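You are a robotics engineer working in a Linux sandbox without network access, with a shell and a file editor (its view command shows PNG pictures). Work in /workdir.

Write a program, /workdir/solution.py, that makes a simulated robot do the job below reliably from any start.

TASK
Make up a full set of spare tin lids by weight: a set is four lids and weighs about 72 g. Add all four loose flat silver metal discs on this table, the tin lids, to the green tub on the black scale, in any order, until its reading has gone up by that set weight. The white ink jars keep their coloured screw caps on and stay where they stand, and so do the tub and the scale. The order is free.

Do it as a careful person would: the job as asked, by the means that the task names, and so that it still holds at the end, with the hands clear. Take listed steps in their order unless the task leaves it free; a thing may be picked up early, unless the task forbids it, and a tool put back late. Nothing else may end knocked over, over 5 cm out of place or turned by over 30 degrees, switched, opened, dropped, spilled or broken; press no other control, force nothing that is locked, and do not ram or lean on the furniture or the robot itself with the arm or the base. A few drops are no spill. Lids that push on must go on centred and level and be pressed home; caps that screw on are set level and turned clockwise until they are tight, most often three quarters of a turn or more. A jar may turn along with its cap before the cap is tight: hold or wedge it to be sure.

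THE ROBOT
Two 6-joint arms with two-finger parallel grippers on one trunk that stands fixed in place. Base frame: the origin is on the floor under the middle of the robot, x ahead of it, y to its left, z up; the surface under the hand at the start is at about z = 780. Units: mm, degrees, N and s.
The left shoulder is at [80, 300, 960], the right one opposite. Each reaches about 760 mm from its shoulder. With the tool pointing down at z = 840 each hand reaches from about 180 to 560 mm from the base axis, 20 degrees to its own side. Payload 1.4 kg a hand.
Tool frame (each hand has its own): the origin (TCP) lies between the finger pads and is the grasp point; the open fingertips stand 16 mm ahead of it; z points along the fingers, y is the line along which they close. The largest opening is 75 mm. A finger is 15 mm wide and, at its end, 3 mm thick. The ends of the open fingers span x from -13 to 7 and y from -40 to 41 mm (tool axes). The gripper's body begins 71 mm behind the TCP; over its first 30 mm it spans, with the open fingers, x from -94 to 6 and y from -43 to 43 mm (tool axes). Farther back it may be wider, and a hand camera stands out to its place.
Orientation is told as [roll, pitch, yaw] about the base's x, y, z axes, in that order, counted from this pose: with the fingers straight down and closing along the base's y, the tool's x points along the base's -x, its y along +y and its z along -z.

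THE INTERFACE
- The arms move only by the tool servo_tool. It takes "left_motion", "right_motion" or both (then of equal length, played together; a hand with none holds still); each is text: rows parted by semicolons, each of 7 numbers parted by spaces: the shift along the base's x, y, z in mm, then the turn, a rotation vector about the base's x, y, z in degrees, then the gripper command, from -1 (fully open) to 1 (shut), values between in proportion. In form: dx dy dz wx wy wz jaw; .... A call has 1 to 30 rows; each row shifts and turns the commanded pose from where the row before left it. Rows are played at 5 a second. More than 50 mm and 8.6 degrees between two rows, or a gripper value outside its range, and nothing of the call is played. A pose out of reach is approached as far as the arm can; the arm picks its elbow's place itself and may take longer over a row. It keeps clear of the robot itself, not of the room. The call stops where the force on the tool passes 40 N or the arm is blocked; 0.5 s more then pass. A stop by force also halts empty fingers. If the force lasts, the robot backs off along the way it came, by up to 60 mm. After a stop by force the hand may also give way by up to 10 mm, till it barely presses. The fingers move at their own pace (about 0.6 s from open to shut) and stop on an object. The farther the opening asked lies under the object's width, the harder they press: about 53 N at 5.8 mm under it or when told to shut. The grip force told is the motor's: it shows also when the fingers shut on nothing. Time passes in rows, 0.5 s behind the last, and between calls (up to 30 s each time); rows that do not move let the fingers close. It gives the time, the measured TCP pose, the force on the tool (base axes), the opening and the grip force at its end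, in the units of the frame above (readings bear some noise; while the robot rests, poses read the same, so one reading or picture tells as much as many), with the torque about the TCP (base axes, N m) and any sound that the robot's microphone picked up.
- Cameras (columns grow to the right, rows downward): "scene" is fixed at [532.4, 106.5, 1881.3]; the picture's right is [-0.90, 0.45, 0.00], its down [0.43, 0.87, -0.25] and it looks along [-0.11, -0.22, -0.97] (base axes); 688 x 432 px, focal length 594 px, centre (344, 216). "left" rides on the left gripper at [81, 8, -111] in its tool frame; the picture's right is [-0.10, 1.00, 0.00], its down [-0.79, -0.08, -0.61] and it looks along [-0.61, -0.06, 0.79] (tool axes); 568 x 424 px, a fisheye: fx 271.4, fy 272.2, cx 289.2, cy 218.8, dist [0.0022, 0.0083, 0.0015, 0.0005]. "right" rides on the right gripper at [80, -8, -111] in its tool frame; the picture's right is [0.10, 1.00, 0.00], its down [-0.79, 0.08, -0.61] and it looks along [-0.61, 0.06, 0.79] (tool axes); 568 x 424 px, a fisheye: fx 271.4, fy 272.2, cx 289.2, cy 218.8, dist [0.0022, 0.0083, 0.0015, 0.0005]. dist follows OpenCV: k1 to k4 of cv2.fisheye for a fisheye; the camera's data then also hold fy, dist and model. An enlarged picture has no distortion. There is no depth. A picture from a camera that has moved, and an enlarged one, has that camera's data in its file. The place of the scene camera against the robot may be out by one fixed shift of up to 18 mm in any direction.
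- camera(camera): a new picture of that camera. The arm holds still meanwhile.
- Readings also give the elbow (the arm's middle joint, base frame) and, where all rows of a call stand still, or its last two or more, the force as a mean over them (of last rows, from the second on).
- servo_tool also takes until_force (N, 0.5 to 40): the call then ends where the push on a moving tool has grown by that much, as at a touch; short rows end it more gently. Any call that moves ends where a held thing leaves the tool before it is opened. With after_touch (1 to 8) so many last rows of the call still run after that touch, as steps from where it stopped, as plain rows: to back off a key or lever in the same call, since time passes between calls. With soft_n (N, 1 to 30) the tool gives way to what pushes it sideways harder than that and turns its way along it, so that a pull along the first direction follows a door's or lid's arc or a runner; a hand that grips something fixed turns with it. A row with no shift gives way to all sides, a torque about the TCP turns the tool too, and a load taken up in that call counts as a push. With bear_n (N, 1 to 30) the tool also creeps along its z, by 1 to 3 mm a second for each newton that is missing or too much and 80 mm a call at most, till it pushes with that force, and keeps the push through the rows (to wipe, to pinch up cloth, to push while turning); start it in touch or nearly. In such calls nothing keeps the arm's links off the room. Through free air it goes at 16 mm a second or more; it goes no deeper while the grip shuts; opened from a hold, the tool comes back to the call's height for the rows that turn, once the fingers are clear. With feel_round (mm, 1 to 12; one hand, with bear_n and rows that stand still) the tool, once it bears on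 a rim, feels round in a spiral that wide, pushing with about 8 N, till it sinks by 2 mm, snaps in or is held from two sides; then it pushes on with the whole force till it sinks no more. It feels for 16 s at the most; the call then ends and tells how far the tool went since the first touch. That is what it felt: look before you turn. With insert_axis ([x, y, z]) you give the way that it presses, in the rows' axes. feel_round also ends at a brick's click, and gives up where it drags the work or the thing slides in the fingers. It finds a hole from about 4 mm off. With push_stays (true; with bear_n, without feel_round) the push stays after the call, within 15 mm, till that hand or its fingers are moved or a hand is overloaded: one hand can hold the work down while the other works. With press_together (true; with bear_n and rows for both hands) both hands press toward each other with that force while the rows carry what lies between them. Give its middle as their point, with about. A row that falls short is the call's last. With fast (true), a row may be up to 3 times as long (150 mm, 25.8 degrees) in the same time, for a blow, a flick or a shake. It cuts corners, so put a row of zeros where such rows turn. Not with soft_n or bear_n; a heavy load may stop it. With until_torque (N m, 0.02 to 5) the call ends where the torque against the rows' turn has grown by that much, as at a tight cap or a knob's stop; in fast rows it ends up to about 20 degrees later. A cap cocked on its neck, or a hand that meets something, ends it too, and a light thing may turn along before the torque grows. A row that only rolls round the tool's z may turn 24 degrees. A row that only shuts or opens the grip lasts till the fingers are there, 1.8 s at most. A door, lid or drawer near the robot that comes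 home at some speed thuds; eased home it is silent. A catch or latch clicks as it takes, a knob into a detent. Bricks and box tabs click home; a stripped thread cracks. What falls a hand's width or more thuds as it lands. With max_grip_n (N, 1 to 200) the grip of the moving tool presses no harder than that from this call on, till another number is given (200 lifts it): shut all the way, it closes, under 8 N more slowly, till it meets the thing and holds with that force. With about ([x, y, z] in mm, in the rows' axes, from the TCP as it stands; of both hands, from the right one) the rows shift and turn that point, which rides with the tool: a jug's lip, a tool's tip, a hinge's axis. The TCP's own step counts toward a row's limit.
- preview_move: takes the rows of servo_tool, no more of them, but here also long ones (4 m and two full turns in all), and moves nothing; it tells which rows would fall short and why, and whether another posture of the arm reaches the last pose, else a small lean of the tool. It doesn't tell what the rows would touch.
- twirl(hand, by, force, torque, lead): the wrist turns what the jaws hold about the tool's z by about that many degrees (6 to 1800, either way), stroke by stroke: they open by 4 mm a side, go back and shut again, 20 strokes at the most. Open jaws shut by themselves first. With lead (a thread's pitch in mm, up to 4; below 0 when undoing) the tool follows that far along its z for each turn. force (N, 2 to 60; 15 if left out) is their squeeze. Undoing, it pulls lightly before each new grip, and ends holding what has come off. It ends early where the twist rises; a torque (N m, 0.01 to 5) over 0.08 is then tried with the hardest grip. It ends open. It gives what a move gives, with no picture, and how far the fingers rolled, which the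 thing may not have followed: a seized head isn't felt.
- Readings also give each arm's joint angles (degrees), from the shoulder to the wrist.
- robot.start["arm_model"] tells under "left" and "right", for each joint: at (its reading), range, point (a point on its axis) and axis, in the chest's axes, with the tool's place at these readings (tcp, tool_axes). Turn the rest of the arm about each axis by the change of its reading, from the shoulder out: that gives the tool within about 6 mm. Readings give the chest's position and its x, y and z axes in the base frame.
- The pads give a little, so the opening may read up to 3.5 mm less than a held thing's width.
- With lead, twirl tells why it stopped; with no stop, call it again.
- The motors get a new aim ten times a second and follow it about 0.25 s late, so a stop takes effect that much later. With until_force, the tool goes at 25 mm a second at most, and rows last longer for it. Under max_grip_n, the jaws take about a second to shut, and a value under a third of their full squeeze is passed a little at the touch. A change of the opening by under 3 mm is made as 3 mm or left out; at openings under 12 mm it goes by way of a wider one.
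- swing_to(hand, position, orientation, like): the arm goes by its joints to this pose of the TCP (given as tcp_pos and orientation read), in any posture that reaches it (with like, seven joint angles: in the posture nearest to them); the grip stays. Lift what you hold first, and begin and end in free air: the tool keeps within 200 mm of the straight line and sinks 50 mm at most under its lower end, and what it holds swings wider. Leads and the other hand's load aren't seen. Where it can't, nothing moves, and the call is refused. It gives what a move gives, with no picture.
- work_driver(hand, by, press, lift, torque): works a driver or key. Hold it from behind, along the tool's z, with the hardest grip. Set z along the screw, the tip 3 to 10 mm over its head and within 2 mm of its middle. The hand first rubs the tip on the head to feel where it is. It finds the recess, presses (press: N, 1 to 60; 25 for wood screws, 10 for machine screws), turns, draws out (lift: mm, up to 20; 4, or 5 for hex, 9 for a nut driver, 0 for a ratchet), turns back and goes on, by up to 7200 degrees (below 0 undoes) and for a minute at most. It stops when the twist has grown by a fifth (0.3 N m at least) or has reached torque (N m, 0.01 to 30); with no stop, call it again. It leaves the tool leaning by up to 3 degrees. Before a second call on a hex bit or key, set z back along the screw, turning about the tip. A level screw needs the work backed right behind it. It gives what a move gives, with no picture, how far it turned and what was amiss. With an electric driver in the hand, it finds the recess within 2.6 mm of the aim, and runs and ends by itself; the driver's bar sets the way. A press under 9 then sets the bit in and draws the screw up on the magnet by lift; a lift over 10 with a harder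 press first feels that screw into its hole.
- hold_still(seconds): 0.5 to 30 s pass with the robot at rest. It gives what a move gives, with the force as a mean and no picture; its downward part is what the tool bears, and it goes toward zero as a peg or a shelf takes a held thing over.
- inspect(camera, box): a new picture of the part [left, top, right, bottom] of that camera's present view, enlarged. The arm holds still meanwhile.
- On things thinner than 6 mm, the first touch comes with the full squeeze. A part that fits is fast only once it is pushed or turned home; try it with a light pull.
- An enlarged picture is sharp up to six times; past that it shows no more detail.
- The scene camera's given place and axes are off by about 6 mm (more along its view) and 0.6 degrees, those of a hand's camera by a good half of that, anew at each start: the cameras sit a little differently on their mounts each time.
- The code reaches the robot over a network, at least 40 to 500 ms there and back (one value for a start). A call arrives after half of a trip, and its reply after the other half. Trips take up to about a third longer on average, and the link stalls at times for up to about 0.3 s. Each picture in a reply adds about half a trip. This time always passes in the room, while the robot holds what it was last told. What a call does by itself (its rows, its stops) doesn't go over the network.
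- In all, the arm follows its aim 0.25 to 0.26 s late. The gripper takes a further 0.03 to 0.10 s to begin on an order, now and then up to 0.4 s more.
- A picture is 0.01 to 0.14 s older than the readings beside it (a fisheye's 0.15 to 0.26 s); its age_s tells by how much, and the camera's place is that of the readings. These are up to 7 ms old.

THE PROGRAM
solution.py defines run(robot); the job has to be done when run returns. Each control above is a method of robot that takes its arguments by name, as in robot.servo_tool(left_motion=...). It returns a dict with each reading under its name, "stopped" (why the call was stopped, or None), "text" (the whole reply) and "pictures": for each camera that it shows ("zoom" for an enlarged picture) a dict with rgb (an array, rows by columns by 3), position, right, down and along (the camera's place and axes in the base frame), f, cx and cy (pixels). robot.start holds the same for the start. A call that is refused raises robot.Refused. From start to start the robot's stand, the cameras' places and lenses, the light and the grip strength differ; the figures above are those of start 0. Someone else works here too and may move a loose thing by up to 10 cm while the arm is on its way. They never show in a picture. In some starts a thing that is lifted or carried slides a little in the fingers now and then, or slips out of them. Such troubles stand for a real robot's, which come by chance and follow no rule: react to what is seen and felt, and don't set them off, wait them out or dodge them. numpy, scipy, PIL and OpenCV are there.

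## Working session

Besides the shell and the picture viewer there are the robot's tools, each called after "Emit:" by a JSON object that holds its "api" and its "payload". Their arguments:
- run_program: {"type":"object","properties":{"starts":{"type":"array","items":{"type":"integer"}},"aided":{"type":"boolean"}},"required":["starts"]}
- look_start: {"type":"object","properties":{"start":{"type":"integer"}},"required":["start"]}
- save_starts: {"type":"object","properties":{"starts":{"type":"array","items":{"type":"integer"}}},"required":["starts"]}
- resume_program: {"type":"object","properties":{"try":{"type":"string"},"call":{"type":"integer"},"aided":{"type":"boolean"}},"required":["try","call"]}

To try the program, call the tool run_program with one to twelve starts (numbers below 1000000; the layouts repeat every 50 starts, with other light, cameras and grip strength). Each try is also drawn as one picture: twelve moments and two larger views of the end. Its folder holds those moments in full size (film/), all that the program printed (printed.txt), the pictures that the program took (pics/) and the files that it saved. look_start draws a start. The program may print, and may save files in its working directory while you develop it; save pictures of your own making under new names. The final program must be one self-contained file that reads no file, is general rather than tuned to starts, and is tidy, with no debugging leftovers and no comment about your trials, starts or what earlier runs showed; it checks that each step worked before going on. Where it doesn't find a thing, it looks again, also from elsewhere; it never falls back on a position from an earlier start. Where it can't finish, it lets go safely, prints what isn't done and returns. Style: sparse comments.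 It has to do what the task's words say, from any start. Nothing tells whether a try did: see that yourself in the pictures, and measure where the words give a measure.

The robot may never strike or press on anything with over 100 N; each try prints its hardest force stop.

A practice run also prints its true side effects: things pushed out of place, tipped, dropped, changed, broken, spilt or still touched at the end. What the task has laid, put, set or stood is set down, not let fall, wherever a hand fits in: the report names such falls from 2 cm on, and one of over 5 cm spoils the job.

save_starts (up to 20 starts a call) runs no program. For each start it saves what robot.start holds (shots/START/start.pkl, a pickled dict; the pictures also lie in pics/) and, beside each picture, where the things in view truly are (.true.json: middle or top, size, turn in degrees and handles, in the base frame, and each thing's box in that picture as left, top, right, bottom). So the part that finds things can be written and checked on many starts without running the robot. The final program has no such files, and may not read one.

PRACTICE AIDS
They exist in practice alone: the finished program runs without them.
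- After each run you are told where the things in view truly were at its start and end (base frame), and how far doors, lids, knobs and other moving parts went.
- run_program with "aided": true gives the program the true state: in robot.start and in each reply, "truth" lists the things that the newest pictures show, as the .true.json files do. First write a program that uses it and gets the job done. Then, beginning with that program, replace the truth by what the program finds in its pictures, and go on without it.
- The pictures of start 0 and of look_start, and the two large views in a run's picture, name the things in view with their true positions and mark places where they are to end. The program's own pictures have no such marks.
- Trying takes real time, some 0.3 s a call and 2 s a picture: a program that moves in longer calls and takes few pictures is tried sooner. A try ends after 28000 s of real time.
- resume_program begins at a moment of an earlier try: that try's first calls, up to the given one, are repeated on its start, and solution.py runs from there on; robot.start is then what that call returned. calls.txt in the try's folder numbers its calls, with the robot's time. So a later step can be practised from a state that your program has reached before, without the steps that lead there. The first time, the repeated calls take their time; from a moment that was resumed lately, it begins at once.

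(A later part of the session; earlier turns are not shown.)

View /workdir/m0.png

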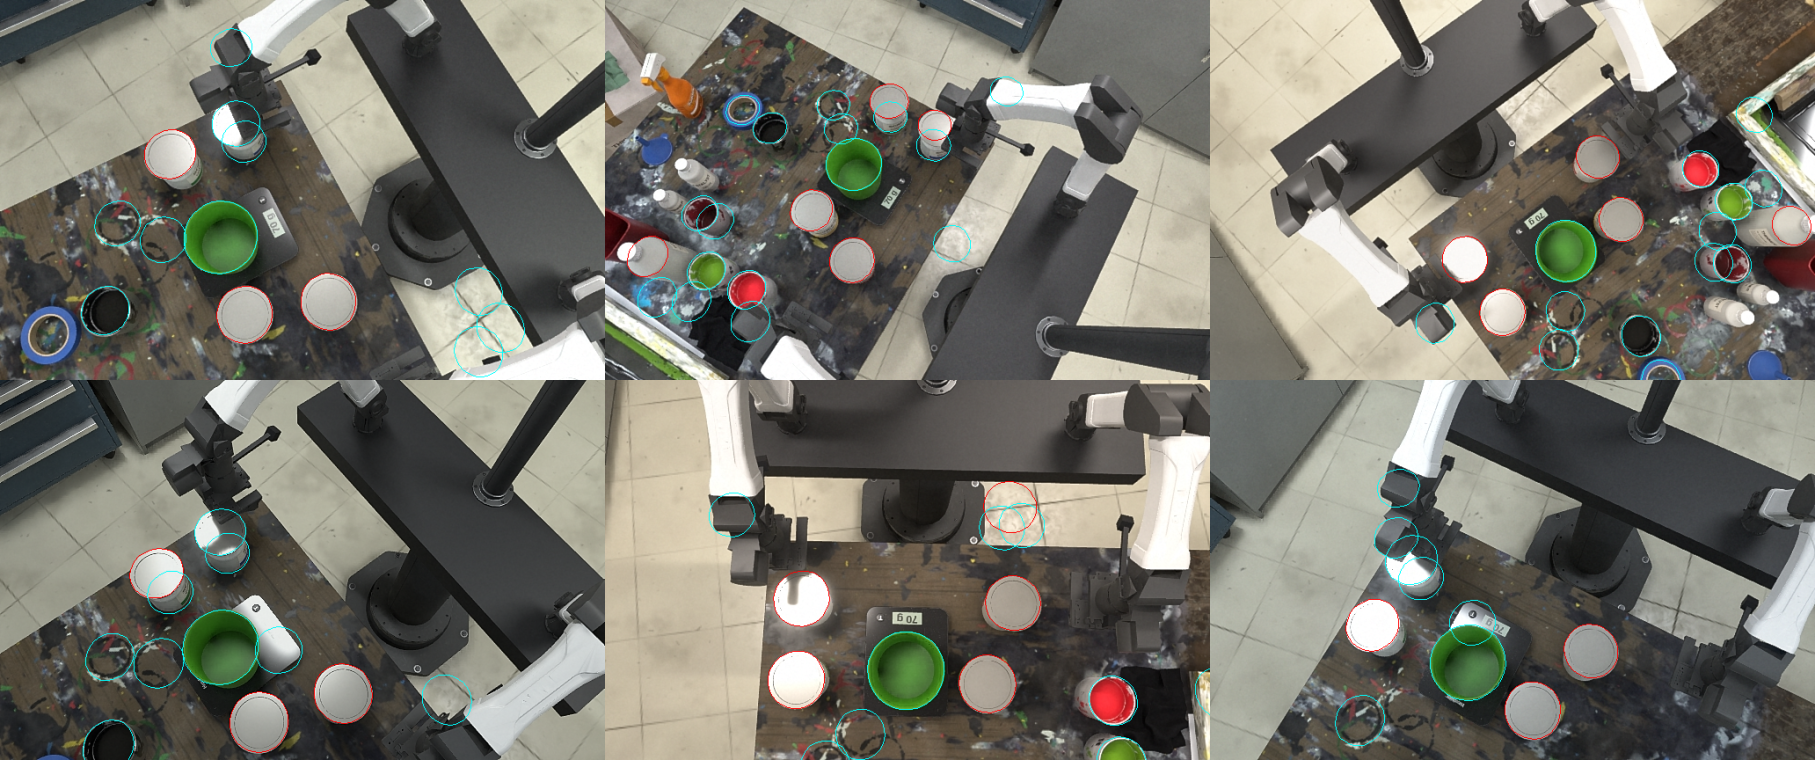

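```bash
cd /workdir && ls -la && ls src runs && cat src/a_base.py src/b_vis.py
```

```text
total 24520
drwxr-xr-x  7 agent agent     4096 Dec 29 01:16 .
drwxr-xr-x 22 root  root      4096 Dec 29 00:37 ..
-rw-r--r--  1 agent agent     3825 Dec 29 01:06 core.py
-rw-r--r--  1 agent agent      823 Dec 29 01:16 dev.py
-rw-r--r--  1 agent agent     1479 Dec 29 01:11 exp.py
-rw-r--r--  1 agent agent     2946 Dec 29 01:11 exp0.py
-rw-r--r--  1 agent agent 19368718 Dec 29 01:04 fingD.pkl
-rw-r--r--  1 agent agent      371 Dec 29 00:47 lib0.py
-rw-r--r--  1 agent agent  2213468 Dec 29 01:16 m0.png
-rw-r--r--  1 agent agent  3402459 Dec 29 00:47 m1.png
drwxr-xr-x  2 agent agent     4096 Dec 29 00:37 pics
drwxr-xr-x 15 agent agent     4096 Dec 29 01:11 runs
drwxr-xr-x 62 agent agent     4096 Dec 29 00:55 shots
-rw-r--r--  1 agent agent      880 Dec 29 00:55 show.py
-rw-r--r--  1 agent agent    18556 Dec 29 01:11 solution.py
drwxr-xr-x  2 agent agent     4096 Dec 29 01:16 src
drwxr-xr-x  3 agent agent     4096 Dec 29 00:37 start0
-rw-r--r--  1 agent agent      548 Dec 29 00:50 t1.py
-rw-r--r--  1 agent agent      712 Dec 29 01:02 t2.py
-rw-r--r--  1 agent agent     2625 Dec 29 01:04 t3.py
-rw-r--r--  1 agent agent     1086 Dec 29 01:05 t4.py
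-rw-r--r--  1 agent agent      929 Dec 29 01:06 t5.py
-rw-r--r--  1 agent agent     1317 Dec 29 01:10 t6.py
-rw-r--r--  1 agent agent      951 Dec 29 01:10 t7.py
-rw-r--r--  1 agent agent     1241 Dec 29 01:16 t8.py
-rw-r--r--  1 agent agent    10306 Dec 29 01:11 vis.py
runs:
003_start0
005_start1
006_start1
007_start1
008_start1
009_start0
009_start2
009_start3
009_start4
009_start5
009_start6
010_start1
011_start1

src:
a_base.py
b_vis.py
c_survey.py
"""Takes the four tin lids off the ink jars and lays them into the green tub on the scale.

A lid is wider than the jaws open, so it is pinched by its faces where it overhangs, lowered
into the tub on a slant till its edge is on the bottom, and let go there.
Units are mm, degrees, N and g. Places are in the base frame unless named otherwise.
"""
from dataclasses import dataclass

import cv2
import numpy as np
from scipy.spatial.transform import Rotation

SET_LIDS, SET_WEIGHT = 4, 72
LID_RADIUS, LID_THICK = 50, 11
CAP_RADIUS, JAR_RADIUS, JAR_HEIGHT = 37, 44, 106
TUB_RADIUS, TUB_HEIGHT, TUB_DEPTH = 69, 110, 106.5
SCALE_HEIGHT = 18
TABLE_Z = 780
CAP_Z = TABLE_Z + JAR_HEIGHT
RIM_Z = TABLE_Z + SCALE_HEIGHT + TUB_HEIGHT
FULL_GAP = 75
FINGERTIP = np.array([1.0, 0.0, 16.0])
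UP = np.array([0.0, 0.0, 1.0])
TOOL_DOWN = np.diag([-1.0, 1.0, -1.0])


class Setback(Exception):
    """A step did not work out: look again and plan anew."""


# ---------------------------------------------------------------- geometry

def unit(v):
    v = np.asarray(v, float)
    return v / np.linalg.norm(v, axis=-1, keepdims=True)


def turn(x, y, z):
    return cv2.Rodrigues(np.radians([x, y, z], dtype=float))[0]


def turn_between(old, new):
    return np.degrees(Rotation.from_matrix(new @ old.T).as_rotvec())


def apart(a, b):
    return float(np.hypot(a[0] - b[0], a[1] - b[1]))


def bearing(v):
    return float(np.degrees(np.arctan2(v[1], v[0])))


def frame_about(normal, toward):
    """Columns x, y, z with z along normal and x as near to toward as it can be."""
    z = unit(normal)
    y = unit(np.cross(z, toward))
    return np.c_[np.cross(y, z), y, z]


def heading_frame(heading, up=UP):
    return frame_about(up, turn(0, 0, heading)[:, 0])


def attitude(pitch, roll):
    """Tool axes with the fingers pointing along x, pitch below the level, rolled about themselves."""
    return turn(0, pitch - 90, 0) @ TOOL_DOWN @ turn(0, 0, roll)


# ---------------------------------------------------------------- outlines in pictures

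def to_pixels(pic, points):
    d = np.asarray(points, float) - pic['position']
    x, y, z = d @ pic['right'], d @ pic['down'], d @ pic['along']
    if pic.get('model') == 'fisheye':
        r = np.hypot(x, y) + 1e-9
        t = np.arctan2(r, z)
        s = t * np.polyval([*pic['dist'][::-1], 1], t * t) / r
    else:
        s = 1 / np.maximum(z, 1e-3)
    return np.stack([pic['cx'] + pic['f'] * x * s - 0.5,
                     pic['cy'] + pic.get('fy', pic['f']) * y * s - 0.5], -1)


def sample(image, uv):
    uv = np.asarray(uv, np.float32)
    return cv2.remap(image, uv[..., 0], uv[..., 1], cv2.INTER_LINEAR, borderMode=cv2.BORDER_REPLICATE)


def edge_maps(rgb, bins):
    """For each of so many directions, how clearly an edge runs across it (0 to 1)."""
    gx = cv2.Sobel(rgb, cv2.CV_32F, 1, 0) / 8
    gy = cv2.Sobel(rgb, cv2.CV_32F, 0, 1) / 8
    whole = (gx * gx + gy * gy).mean(2)
    maps = []
    for a in np.arange(bins) * np.pi / bins:
        part = ((gx * float(np.cos(a)) + gy * float(np.sin(a))) ** 2).mean(2)
        maps.append(np.sqrt(part) / (np.sqrt(part) + 4) * (part / (whole + 1e-3)) ** 3)
    return maps


class View:
    """A picture redrawn as if its camera looked straight at a point, at so many pixels a mm."""

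    def __init__(self, pic, target, half, scale):
        self.eye = pic['position']
        self.range = np.linalg.norm(target - self.eye)
        self.axes = frame_about(target - self.eye, pic['right'])
        self.f = self.range * scale
        self.mid = int(half * scale)
        self.scale = scale
        k = (np.arange(2 * self.mid + 1) - self.mid) / self.f
        rays = np.stack([*np.meshgrid(k, k), np.ones((len(k), len(k)))], -1) @ self.axes.T
        source = pic['rgb'].astype(np.float32)
        shrink = pic['f'] / self.f
        if shrink > 1.2:
            source = cv2.GaussianBlur(source, (0, 0), 0.45 * shrink)
        self.rgb = cv2.GaussianBlur(sample(source, to_pixels(pic, self.eye + rays)), (0, 0), 0.8)

    def pixels(self, points):
        d = (points - self.eye) @ self.axes
        return self.mid + self.f * d[..., :2] / d[..., 2:]

    def outline(self, shape, centre, axes):
        points = centre + shape[:, :3] @ axes.T
        uv = self.pixels(points)
        t = unit(self.pixels(points + shape[:, 3:6] @ axes.T) - uv)
        return uv, np.c_[-t[:, 1], t[:, 0]]

    def nearest_edges(self, uv, normal, reach):
        """Offset (pixels) along each normal to the best edge near by, and that edge's strength."""
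        steps = np.arange(-np.ceil(reach) - 2, np.ceil(reach) + 2.01, 0.5)
        line = uv[:, None] + steps[:, None] * normal[:, None]
        side = np.c_[normal[:, 1], -normal[:, 0]][:, None]
        profile = sum(sample(self.rgb, line + k * side) for k in (-3, -1.5, 0, 1.5, 3)) / 5
        slope = np.sqrt(((profile[:, 2:] - profile[:, :-2]) ** 2).mean(2))
        a, b, c, at = slope[:, :-2], slope[:, 1:-1], slope[:, 2:], steps[2:-2]
        worth = ((b >= a) & (b > c)) * b / (b + 4) * np.exp(-(at / reach) ** 2)
        i, k = np.arange(len(uv)), worth.argmax(1)
        a, b, c = a[i, k], b[i, k], c[i, k]
        offset = at[k] + 0.25 * np.clip((a - c) / np.minimum(a - 2 * b + c, -1e-6), -1, 1)
        return offset, (worth[i, k] > 0) * b / (b + 2.5)


def arc(radius, height, count, span=180, middle=0):
    """Points and tangents on a circle about z; angle 0 is the side that faces the camera."""
    a = np.radians(middle + span * ((np.arange(count) + 0.5) * 2 / count - 1))
    return np.c_[radius * np.cos(a), radius * np.sin(a), np.full(count, height), -np.sin(a), np.cos(a), 0 * a]


def search_outline(view, shape, centre, axes, reach, depths, tilts, keep):
    """The best few poses of a shape on a grid of shifts, depths and tilts."""
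    bins, n = 12, int(reach * view.scale)
    pad = view.mid
    maps = [np.pad(m, pad) for m in edge_maps(view.rgb, bins)]
    found = []
    for depth in depths:
        at = centre + depth * unit(centre - view.eye)
        for tilt in tilts:
            turned = axes @ turn(*tilt, 0)
            uv, normal = view.outline(shape, at, turned)
            which = np.round(np.arctan2(normal[:, 1], normal[:, 0]) / np.pi * bins).astype(int) % bins
            corner = np.clip(np.round(uv).astype(int) + pad - n, 0, len(maps[0]) - 2 * n - 1)
            total = sum(maps[b][v:v + 2 * n + 1, u:u + 2 * n + 1] for b, (u, v) in zip(which, corner))
            for _ in range(2):
                v, u = np.unravel_index(total.argmax(), total.shape)
                swing = turn(*np.degrees(view.axes @ [n - v, u - n, 0] / view.f))
                found.append((total[v, u] / len(shape), view.eye + swing @ (at - view.eye), swing @ turned))
                total[max(0, v - 5):v + 6, max(0, u - 5):u + 6] = 0
    best = []
    for item in sorted(found, key=lambda f: -f[0]):
        if len(best) < keep and all(np.linalg.norm(item[1] - b[1]) > 4 for b in best):
            best.append(item)
    return best


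def snap_outline(view, shape, centre, axes, tilt_sd, hidden=None, reaches=(3, 2, 1.3, 1, 1)):
    """Draws a shape onto the edges near it. Gives its support (0 to 1), place and axes."""
    x = np.zeros(5)
    prior = np.diag([1e-3, 1e-3, 1e-3, tilt_sd ** -2, tilt_sd ** -2])

    def pose(x):
        return centre + x[:3], axes @ turn(x[3], x[4], 0)

    for reach in reaches:
        uv, normal = view.outline(shape, *pose(x))
        offset, strength = view.nearest_edges(uv, normal, reach * view.scale)
        offset /= view.scale
        seen = ~hidden(view, uv) if hidden else np.ones(len(uv), bool)
        slopes = np.stack([((view.outline(shape, *pose(x + 0.1 * e))[0] - uv) * normal).sum(1)
                           for e in np.eye(5)], 1) / (0.1 * view.scale)
        step = np.zeros(5)
        for _ in range(4):
            miss = offset - slopes @ step
            w = 4 * seen * strength / (1 + (miss / (0.3 * reach)) ** 2) ** 2
            step = np.linalg.solve(slopes.T * w @ slopes + prior + 0.01 * np.eye(5),
                                   slopes.T * w @ offset - prior @ x)
        x += step
    agree = strength * np.exp(-((offset - slopes @ step) / (0.6 * reaches[-1])) ** 2)
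    return (agree[seen].sum() / max(seen.sum(), 0.6 * len(seen)), *pose(x))


def lid_outline(elevation, fine):
    """The edges of a lid that show from this elevation, about the middle of its top."""
    parts = [arc(50, 0, 72 if fine else 48)]
    if elevation < 65:
        parts.append(arc(50, -3, 28 if fine else 12, 65))
    if elevation < 40:
        parts.append(arc(44, -11, 20 if fine else 10, 50))
    if fine:
        parts.append(arc(42, 0, 36))
    return np.vstack(parts)


def fit_lid(pic, guess, reach, depth, tilt, hidden=None, normal=UP):
    """Support, middle of the top and normal of the lid that lies near a guess."""
    axes = frame_about(normal, pic['position'] - guess)
    elevation = np.degrees(np.arcsin(unit(pic['position'] - guess) @ axes[:, 2]))
    rough = View(pic, guess, 62 + reach, 0.8)
    steps = np.linspace(-tilt, tilt, 2 * int(np.ceil(tilt / 3.5)) + 1)
    depths = np.linspace(-depth, depth, 2 * int(np.ceil(depth / (0.03 * rough.range))) + 1)
    best = None
    for _, centre, turned in search_outline(rough, lid_outline(elevation, False), guess, axes, reach, depths,
                                            [(a, b) for a in steps for b in steps], 5):
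        turned = frame_about(turned[:, 2], pic['position'] - centre)
        rise = np.degrees(np.arcsin(unit(pic['position'] - centre) @ turned[:, 2]))
        fit = snap_outline(View(pic, centre, 66, 2.5), lid_outline(rise, True), centre, turned, max(tilt, 0.1), hidden)
        if best is None or fit[0] > best[0]:
            best = fit
    return best[0], best[1], best[2][:, 2]


def finger_outline(gap):
    """Edges of both fingertips as the hand's camera sees them, in tool axes."""
    z = np.linspace(14, -22, 25)
    outer = np.c_[0 * z + 6.5, np.interp(z, [-24, -14, -9, 14], [12.8, 8.55, 7.0, 2.9]), z]
    z = np.linspace(13, -10, 12)
    inner = np.c_[-4 - 0.85 * (16 - z), np.interp(z, [-12, 3], [0.3, -0.3]), z]
    tip = np.c_[np.full(6, 6.5), np.linspace(1.2, 2.0, 6), np.full(6, 15.7)]
    one = np.vstack([np.c_[e, unit(np.gradient(e, axis=0))] for e in (outer, inner, tip)])
    one[:, 1] += gap / 2
    return np.vstack([one, one * [1, -1, 1, 1, -1, 1]])


def fit_fingers(pic, tcp, axes, gap):
    """Support, and where the TCP seems to lie in tool axes as seen by the hand's camera."""
    shape = finger_outline(gap)
    starts = search_outline(View(pic, tcp, 75, 1.5), shape, tcp, axes, 10, np.linspace(-8, 8, 9), [(0, 0)], 3)
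    view = View(pic, tcp, 75, 3)
    fits = [snap_outline(view, shape, centre, axes, 0.01, reaches=(1.5, 1, 0.7, 0.7)) for _, centre, _ in starts]
    support, centre, _ = max(fits, key=lambda f: f[0])
    return support, (centre - tcp) @ axes


def fit_tub(pic, guess, reach, depth, tilt, hidden=None, normal=UP):
    """Support, middle of the rim and axis of the tub that stands near a guess."""
    rgb = pic['rgb'].astype(np.float32)
    green = np.clip((rgb[..., 1] - np.maximum(rgb[..., 0], rgb[..., 2])) / (rgb[..., 1] + 15), 0, 0.3)
    pic = dict(pic, rgb=np.dstack([green * 300, rgb[..., 1] * np.minimum(green * 8, 1), rgb[..., 0] * np.minimum(green * 8, 1)]))
    axes = frame_about(normal, pic['position'] - guess)
    rough = View(pic, guess, 85 + reach, 0.6)
    steps = np.linspace(-tilt, tilt, 2 * int(np.ceil(tilt / 3.5)) + 1)
    depths = np.linspace(-depth, depth, 2 * int(np.ceil(depth / (0.03 * rough.range))) + 1)
    shape = arc(69, 0, 90)
    fits = [snap_outline(View(pic, centre, 88, 1.6), shape, centre, turned, max(tilt, 0.1), hidden, (4, 3, 2, 2))
            for _, centre, turned in search_outline(rough, shape[::2], guess, axes, reach, depths,
                                                    [(a, b) for a in steps for b in steps], 4)]
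    support, centre, turned = max(fits, key=lambda f: f[0])
    return support, centre, turned[:, 2]
```

```bash
cd /workdir && cat src/c_survey.py && cat dev.py t8.py lib0.py show.py
```

```text
# ---------------------------------------------------------------- the table from above

@dataclass
class Thing:
    kind: str
    top: np.ndarray
    radius: float


class Overhead:
    """A picture redrawn as a map of one level plane: rows along x, columns along y."""

    def __init__(self, pic, centre, half, scale):
        self.corner = np.array([centre[0] - half[0], centre[1] - half[1], centre[2]], float)
        self.scale = scale
        rows, columns = np.mgrid[:int(2 * half[0] * scale), :int(2 * half[1] * scale)]
        self.rgb = sample(pic['rgb'].astype(np.float32), to_pixels(pic, self.place(rows, columns)))

    def place(self, row, column):
        return self.corner + np.stack([row, column, 0 * row], -1) / self.scale


def on_level(pic, point, z):
    """Where the line of sight through a point meets a level."""
    ray = point - pic['position']
    return pic['position'] + ray * (z - pic['position'][2]) / ray[2]


def find_rings(pic, z, radii, least):
    """Round outlines on a level, as (clearness, middle, radius), the clearest first."""
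    plan = Overhead(pic, [530, 0, z], (400, 640), 0.5)
    bins, pad = 12, int(max(radii) * plan.scale) + 1
    maps = [np.pad(m, pad) for m in edge_maps(cv2.GaussianBlur(plan.rgb, (0, 0), 0.6), bins)]
    height, width = plan.rgb.shape[:2]
    scores = []
    for radius in radii:
        total = 0
        for k in range(4 * bins):
            a = k * np.pi / (2 * bins)
            u, v = np.round(radius * plan.scale * np.array([np.cos(a), np.sin(a)])).astype(int) + pad
            total = total + maps[(k + 1) // 2 % bins][v:v + height, u:u + width]
        scores.append(total / (4 * bins))
    best, which = np.max(scores, 0), np.argmax(scores, 0)
    rings = []
    while best.max() > least and len(rings) < 30:
        v, u = np.unravel_index(best.argmax(), best.shape)
        rings.append((best[v, u], plan.place(v, u), radii[which[v, u]]))
        cv2.circle(best, (int(u), int(v)), int(0.6 * min(radii) * plan.scale), 0, -1)
    return rings


def colours_within(pic, middle, radius):
    points = np.vstack([arc(r * radius, 0, 16)[:, :3] for r in (0.2, 0.45, 0.7)])
    return sample(pic['rgb'].astype(np.float32), to_pixels(pic, middle + points)[None])[0]


def silver_share(rgb):
    return float(np.mean((np.ptp(rgb, axis=-1) < 0.22 * rgb.max(-1)) & (rgb.max(-1) > 85)))


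def greenness(rgb):
    return (rgb[..., 1] - np.maximum(rgb[..., 0], rgb[..., 2])) / (rgb[..., 1] + 15)


def find_tub(pic):
    for _, middle, _ in find_rings(pic, RIM_Z, np.arange(66, 74, 2), 0.35):
        wall = sample(pic['rgb'].astype(np.float32), to_pixels(pic, middle + arc(60, 0, 36)[:, :3])[None])
        if np.mean(greenness(wall) > 0.12) > 0.6:
            return Thing('tub', middle, TUB_RADIUS)
    return None


def find_round_things(pic, tub):
    """Lids, and the other round things that a hand has to keep clear of."""
    level = CAP_Z + LID_THICK
    things = []
    for clear, middle, radius in find_rings(pic, level, np.arange(34, 55, 1.0), 0.4):
        if tub and apart(middle, tub.top) < TUB_RADIUS:
            continue
        if any(apart(middle, on_level(pic, t.top, level)) < 0.75 * t.radius for t in things):
            continue
        if radius > 41 and silver_share(colours_within(pic, middle, radius)) > 0.8:
            far = pic['position'] + (middle - pic['position']) * LID_RADIUS / radius
            things.append(Thing('lid', far, LID_RADIUS))
        else:
            things.append(Thing('pot', on_level(pic, middle, CAP_Z), max(radius, JAR_RADIUS)))
        things[-1].clear=clear; things[-1].r0=radius
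    return things
import json,pickle,glob,time,sys
for f in sorted(glob.glob('src/[a-y]_*.py')): exec(compile(open(f).read(),f,'exec'))
np.set_printoptions(precision=1,suppress=True,linewidth=200)
from show import montage
def loadpic(f):
    c={k:(np.array(v) if isinstance(v,list) else v) for k,v in json.load(open(f[:-4]+'.json')).items()}
    c['rgb']=cv2.imread(f)[:,:,::-1].copy(); return c
def draw(pic,shape,centre,axes,half=70,scale=3.5):
    v=View(pic,centre,half,scale); im=np.clip(v.rgb[:,:,::-1],0,255).astype(np.uint8).copy()
    for u in v.outline(shape,centre,axes)[0]: cv2.circle(im,tuple((u*16).astype(int)),20,(0,0,255),-1,cv2.LINE_AA,4)
    return im
def drawlid(pic,c,n,**k):
    ax=frame_about(n,pic['position']-c); el=np.degrees(np.arcsin(unit(pic['position']-c)@n))
    return draw(pic,lid_outline(el,True),c,ax,**k)
from dev import *
import lib0,os
S=sorted(int(s) for s in os.listdir('shots')); ims=[]; E=[];C=[];Z=[]
for s in S:
    pic=lib0.start(s)['pictures']['scene']; T=lib0.things(s); t0=time.time()
    tub=find_tub(pic); tt=np.array([t for t in T if t['name']=='green tub'][0]['centre'])
    if tub is None: print(s,'no tub'); continue
    off=(tub.top-tt)[:2]; E.append(off)
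    th=find_round_things(pic,tub); L=[np.array(t['centre']) for t in T if t['name']=='tin lid']
    hit=[]; fp=[]
    for t in th:
        if t.kind=='lid':
            p=on_level(pic,t.top,897); d=[apart(p[:2]-off,l) for l in L]
            if min(d)<10: hit.append(np.argmin(d)); C.append((t.clear,min(d))); Z.append(t.top[2])
            else: fp.append((t.top,round(t.clear,2),t.r0))
    miss=[l[:2] for i,l in enumerate(L) if i not in hit]
    if fp or miss: print(s,'miss',miss,'fp',fp)
    if s<6:
        im=pic['rgb'][:,:,::-1].copy()
        for t in th+[tub]: cv2.polylines(im,[to_pixels(pic,t.top+arc(t.radius,0,30)[:,:3]).astype(np.int32)],True,(0,0,255) if t.kind=='lid' else (255,255,0),1)
        ims.append(im)
print(np.abs(E).max(0),np.percentile(C,[0,5,50,100],axis=0)*[100,1],np.percentile(Z,[0,5,50,95,100]),time.time()-t0)
montage(ims,h=380,cols=3)
import json,pickle,glob,numpy as np,cv2
def things(s):
    out=[]
    for c in ('scene','left','right'):
        for t in json.load(open(f'shots/{s}/pics/000_{c}.true.json'))['things']:
            if not any(o['name']==t['name'] and o['centre']==t['centre'] for o in out): out.append(t)
    return out
def start(s): return pickle.load(open(f'shots/{s}/start.pkl','rb'))
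import sys,glob,cv2,numpy as np
def montage(fs,out='m0.png',h=480,cols=3):
    ims=[cv2.imread(f) if isinstance(f,str) else f for f in fs]
    ims=[cv2.resize(i,(int(i.shape[1]*h/i.shape[0]),h),interpolation=cv2.INTER_AREA) for i in ims]
    for i,f in zip(ims,fs):
        if isinstance(f,str): cv2.putText(i,f.split('/')[-1][:-4],(4,16),0,0.55,(0,255,255),1)
    rows=[np.hstack(ims[i:i+cols]) for i in range(0,len(ims),cols)]
    W=max(r.shape[1] for r in rows)
    cv2.imwrite(out,np.vstack([np.pad(r,((0,0),(0,W-r.shape[1]),(0,0))) for r in rows]))
if __name__=='__main__':
    d=sys.argv[1]
    if d=='last': d=sorted(glob.glob('runs/*'))[-1]
    else: d=sorted(glob.glob(f'runs/{d}*'))[-1]
    fs=[]
    for p in sys.argv[4:]: fs+=sorted(glob.glob(f'{d}/pics/{p}*.png')+glob.glob(f'{d}/{p}*.png'))
    print(d,len(fs)); montage(fs,h=int(sys.argv[2]),cols=int(sys.argv[3]))
```

```bash
cd /workdir && cat core.py exp0.py exp.py
```

```text
import numpy as np, cv2
from scipy.spatial.transform import Rotation as Rot
from scipy.optimize import least_squares
np.set_printoptions(precision=1,suppress=True,linewidth=200)
DOWN=np.diag([-1.,1.,-1.])
def rv(v): return Rot.from_rotvec(np.radians(v)).as_matrix()
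def vr(R): return np.degrees(Rot.from_matrix(R).as_rotvec())
def from_rpy(o): return Rot.from_euler('xyz',o,degrees=True).as_matrix()@DOWN
def to_rpy(R): return Rot.from_matrix(R@DOWN).as_euler('xyz',degrees=True)
def attitude(heading,tilt,lean=0,roll=0):
    return rv([0,0,heading])@rv([lean,0,0])@rv([0,-tilt,0])@DOWN@rv([0,0,roll])
class Kin:
    def __init__(s,start,hand):
        m=start['arm_model'][hand]; k=[0,1,3,4,5,6]
        c=np.array(start['chest position']); A=np.array(start['chest axes']).T
        s.at=np.array(m['at'])[k]; s.rng=np.array(m['range'])[k]
        s.pt=np.array(m['point'])[k]@A.T+c; s.ax=np.array(m['axis'])[k]@A.T
        s.ax/=np.linalg.norm(s.ax,axis=1)[:,None]
        s.tcp=A@m['tcp']+c; s.R=Rot.from_matrix(A@np.array(m['tool_axes']).T).as_matrix()
    def fk(s,q,full=False):
        R=np.eye(3); t=np.zeros(3); P=[]; Ax=[]
        for p,a,d in zip(s.pt,s.ax,np.radians(q-s.at)):
            P.append(R@p+t); Ax.append(R@a)
            Q=cv2.Rodrigues(a*d)[0]
            t=t+R@(p-Q@p); R=R@Q
        if full: return R@s.tcp+t,R@s.R,np.array(P),np.array(Ax)
        return R@s.tcp+t,R@s.R
    def ik(s,p,R,q=None):
        q=(s.at if q is None else q).copy()
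        for i in range(40):
            pp,RR,P,A=s.fk(q,True)
            e=np.r_[p-pp,200*cv2.Rodrigues(R@RR.T)[0].ravel()]
            if np.linalg.norm(e)<0.3: break
            J=np.c_[np.cross(A,pp-P),200*A].T
            d=np.degrees(np.linalg.solve(J.T@J+30*np.eye(6),J.T@e))
            q=np.clip(q+d*min(1,25/np.abs(d).max()),s.rng[:,0],s.rng[:,1])
        return q,np.linalg.norm(e),np.minimum(q-s.rng[:,0],s.rng[:,1]-q)
class Arm:
    def __init__(s,robot,hand):
        s.robot=robot; s.h=hand; s.jaw=-1; s.take(robot.start); s.kin=Kin(robot.start,hand)
        s.cp,s.cR=s.p.copy(),s.R.copy()
    def take(s,r):
        s.r=r; s.p=np.array(r[s.h+'_tcp_pos']); s.R=from_rpy(r[s.h+'_orientation'])
        s.gap=r[s.h+'_finger_gap']; s.F=np.array(r[s.h+'_contact_force']); s.q=np.array(r[s.h+'_joint angles'])[[0,1,3,4,5,6]]
    def send(s,rows,**kw):
        txt=';'.join(' '.join('%.3f'%x for x in r) for r in rows)
        r=s.robot.servo_tool(**{s.h+'_motion':txt},**kw); s.take(r); return r
    def go(s,p,R=None,jaw=None,step=35,turn=7,rest=0,**kw):
        if jaw is not None: s.jaw=jaw
        R=s.cR if R is None else R
        d=np.array(p,float)-s.cp; w=vr(R@s.cR.T)
        n=int(max(1,np.ceil(np.linalg.norm(d)/step),np.ceil(np.linalg.norm(w)/turn)))
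        rows=[[*(d/n),*(w/n),s.jaw]]*n+[[0]*6+[s.jaw]]*rest
        for i in range(0,len(rows),30): r=s.send(rows[i:i+30],**kw)
        s.cp,s.cR=np.array(p,float),R
        if not getattr(s,"quiet",0): print(s.h,"go",s.cp,'err',s.p-s.cp,vr(s.R@R.T),'F',s.F,'gap',s.gap,r[s.h+'_grasp_force'],'q',s.q,r['stopped'],[ (k,r[k]) for k in r if 'sound' in k or 'short' in k])
        return r
def jaw_for(gap): return 1-2*gap/75
def project(c,P):
    d=np.atleast_2d(P)-c['position']; x,y,z=d@c['right'],d@c['down'],d@c['along']
    if c.get('model')=='fisheye':
        r=np.hypot(x,y)+1e-9; t=np.arctan2(r,z); k=c['dist']; t2=t*t
        s=t*(1+t2*(k[0]+t2*(k[1]+t2*(k[2]+t2*k[3]))))/r
    else: s=1/z
    return np.c_[c['cx']+c['f']*x*s,c['cy']+c.get('fy',c['f'])*y*s]
def zoom(robot,name,c,P,size):
    u,v=project(c,P)[0]; h=size/np.linalg.norm(np.array(P)-c['position'])*c['f']
    H,W=c['rgb'].shape[:2]
    return robot.inspect(camera=name,box=[int(max(0,u-h)),int(max(0,v-h)),int(min(W,u+h)),int(min(H,v+h))])
def truth(r,name): return [t for t in r['truth'] if t['name']==name]
def pt(r,near,d=90):
    print('   T',[ (t['centre'],t['tilt']) for t in truth(r,'tin lid') if np.hypot(*(np.array(t['centre'])-near)[:2])<d])
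def shot(a):
    c=a.robot.camera(camera=a.h)['pictures'][a.h]
    return dict(c,position=c['position']-a.R@a.off)
def calib(a):
    a.off=np.zeros(3)
    s,a.off=fit_fingers(shot(a),a.p,a.R,a.gap); print('calib',round(s,2),a.off)
def settle(a,p,R,tol=1.0,n=5,gain=0.9):
    bias=getattr(a,'bias',np.zeros(3))*0
    a.quiet=True
    a.go(p+bias,R)
    es=[a.p-p]
    for i in range(n):
        e=p-a.p
        if np.linalg.norm(e)<tol: break
        a.go(a.cp+gain*e,R); es.append(a.p-p)
    a.quiet=False
    print('settle',*es,'bias',a.cp-p,vr(a.R@R.T))
def grasp_pose(c,n,hd,pitch,roll,rt,gap,below):
    F=frame_about(n,rv([0,0,hd])[:,0]); A=F@attitude(0,90-pitch,0,roll)
    up=A[:,1]*np.sign(A[2,1])
    tip=c-F[:,0]*rt-n*(11+below)
    return tip+up*gap/2-A@[1,0,16],A,F
def hand_points(gap):
    pts=[]
    for z in np.r_[16,np.arange(10,-61,-5)]:
        x0=np.interp(z,[-52,-45,-35,16],[-94,-70,-52,-4]); t=np.interp(z,[-52,-40,-24,-9,16],[31,21,13,7,2.7])
        for x in np.linspace(x0,7,4):
            for y in (gap/2,gap/2+t): pts+=[(x,y,z),(x,-y,z)]
    pts+=[(x,y,z) for x in np.linspace(-94,7,9) for y in np.linspace(-43,43,7) for z in(-62,-85)]
    a=np.arange(12)*np.pi/6
    pts+=[(-44+29*np.cos(t),29*np.sin(t),z) for t in a for z in np.arange(-100,-200,-25)]
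    pts+=[(x,y,-118) for x in np.arange(-10,80,10) for y in (-10,10)]
    pts+=[(84+20*np.cos(t),y,-114+20*np.sin(t)) for t in a for y in(-26,0,26)]
    return np.array(pts,float)
def tub_clear(P,rim):
    d=P-rim; r=np.hypot(d[:,0],d[:,1]); z=np.minimum(d[:,2],0)
    wall=np.interp(z,[-108,0],[58.5,67.5])
    return np.hypot(r-wall,d[:,2]-z).min()-1.5
def place_pose(rim,n,psi,alpha,beta,roll,centre,floor,reach):
    F=frame_about(n,rv([0,0,psi])[:,0]); A=F@attitude(0,90-alpha,0,roll)
    up=A[:,1]*np.sign(A[2,1]); slope=A[:,2].copy()
    A=A@rv([0,-beta,0])
    foot=rim+F[:,0]*reach+n*floor
    mid=foot-50*slope+5.5*up
    return mid-A@centre,A,slope,F
import builtins
LOG=open('log.txt','w')
def print(*a): builtins.print(*a,file=LOG,flush=True)
def pick(a,lid,hd,roll,pitch=22,rt=38.5,G=28):
    lid=np.array(lid,float)
    p,A,F=grasp_pose(lid,UP,hd,pitch,roll,rt,G,7)
    a.quiet=True
    if not hasattr(a,'off'): a.go(a.cp,A); calib(a)
    a.go(p-A[:,2]*30+[0,0,100],A,jaw=jaw_for(G))
    a.go(p-A[:,2]*30+[0,0,40],A,rest=1)
    s,c,n=fit_lid(shot(a),lid,35,30,7)
    p,A,F=grasp_pose(c,n,hd,pitch,roll,rt,a.gap,8)
    settle(a,p-A[:,2]*22,A,2)
    s,c,n=fit_lid(shot(a),c,8,8,3,normal=n); print('lid',round(s,2),c-lid,np.degrees(n[:2]))
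    p,A,F=grasp_pose(c,n,hd,pitch,roll,rt,a.gap,8)
    settle(a,p,A,1)
    r=a.send([[0,0,0,0,0,0,1]]*2,max_grip_n=20); a.jaw=1; pt(r,lid)
    r=a.go(a.cp+[0,0,40],step=8); pt(r,lid)
    r=a.send([[0,0,0,0,0,0,1]]*2,max_grip_n=60)
    r=a.go(a.cp+[0,0,60]); pt(r,lid)
def put(a,tub,psi,alpha,roll,lvl,short):
    tub=np.array(tub,float); cen=np.array([1,0,57.]); robot=a.robot
    p,A,sl,F=place_pose(tub,UP,psi,alpha,10,roll,cen,-108+11*lvl,34)
    way=unit(sl-UP*0.6); out=(125-11*lvl)/-way[2]
    a.go(p-way*out,A,rest=1)
    pic=shot(a); s,c,n=fit_tub(pic,tub,35,30,7); print('tub',s,c-tub,np.degrees(n[:2]))
    cv2.imwrite(f'tub{lvl}.png',pic['rgb'][:,:,::-1])
    p,A,sl,F=place_pose(c,n,psi,alpha,10,roll,cen,-108+11*lvl,34)
    settle(a,p-way*out,A,2)
    settle(a,p-way*out/2,A,2)
    pic=shot(a); s,c,n=fit_tub(pic,c,10,10,3,normal=n); print('tub',s,c-tub,np.degrees(n[:2]))
    settle(a,p+[0,0,max(8,short)],A,2)
    if not short:
        for k in range(6):
            r=a.go(a.cp-[0,0,3]); pt(r,tub)
    r=zoom(robot,'scene',robot.start['pictures']['scene'],tub,140); pt(r,tub)
    r=a.send([[0,0,0,0,0,0,jaw_for(17)]]*3); a.jaw=jaw_for(17); pt(r,tub)
    r=a.go(a.cp-sl*25,step=5); pt(r,tub)
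    r=a.go(a.cp-way*100); pt(r,tub); print(truth(r,'green tub'))
    r=zoom(robot,'scene',robot.start['pictures']['scene'],tub,140); pt(r,tub)
def run(robot):
    R=Arm(robot,'right'); L=Arm(robot,'left')
    R.go([300,-300,990],attitude(0,20))
    L.go([380,300,1000],attitude(0,20))
    pick(R,[440,-300,897],10,90); put(R,[568,-100,908],21,64,90,0,0)
    pick(R,[590,-300,897],20,90); put(R,[568,-100,908],21,62,90,1,0)
    R.go([350,-350,1020],attitude(0,50,0,90))
    pick(L,[440,100,897],-28,90); put(L,[568,-100,908],-38,55,90,2,10)
```

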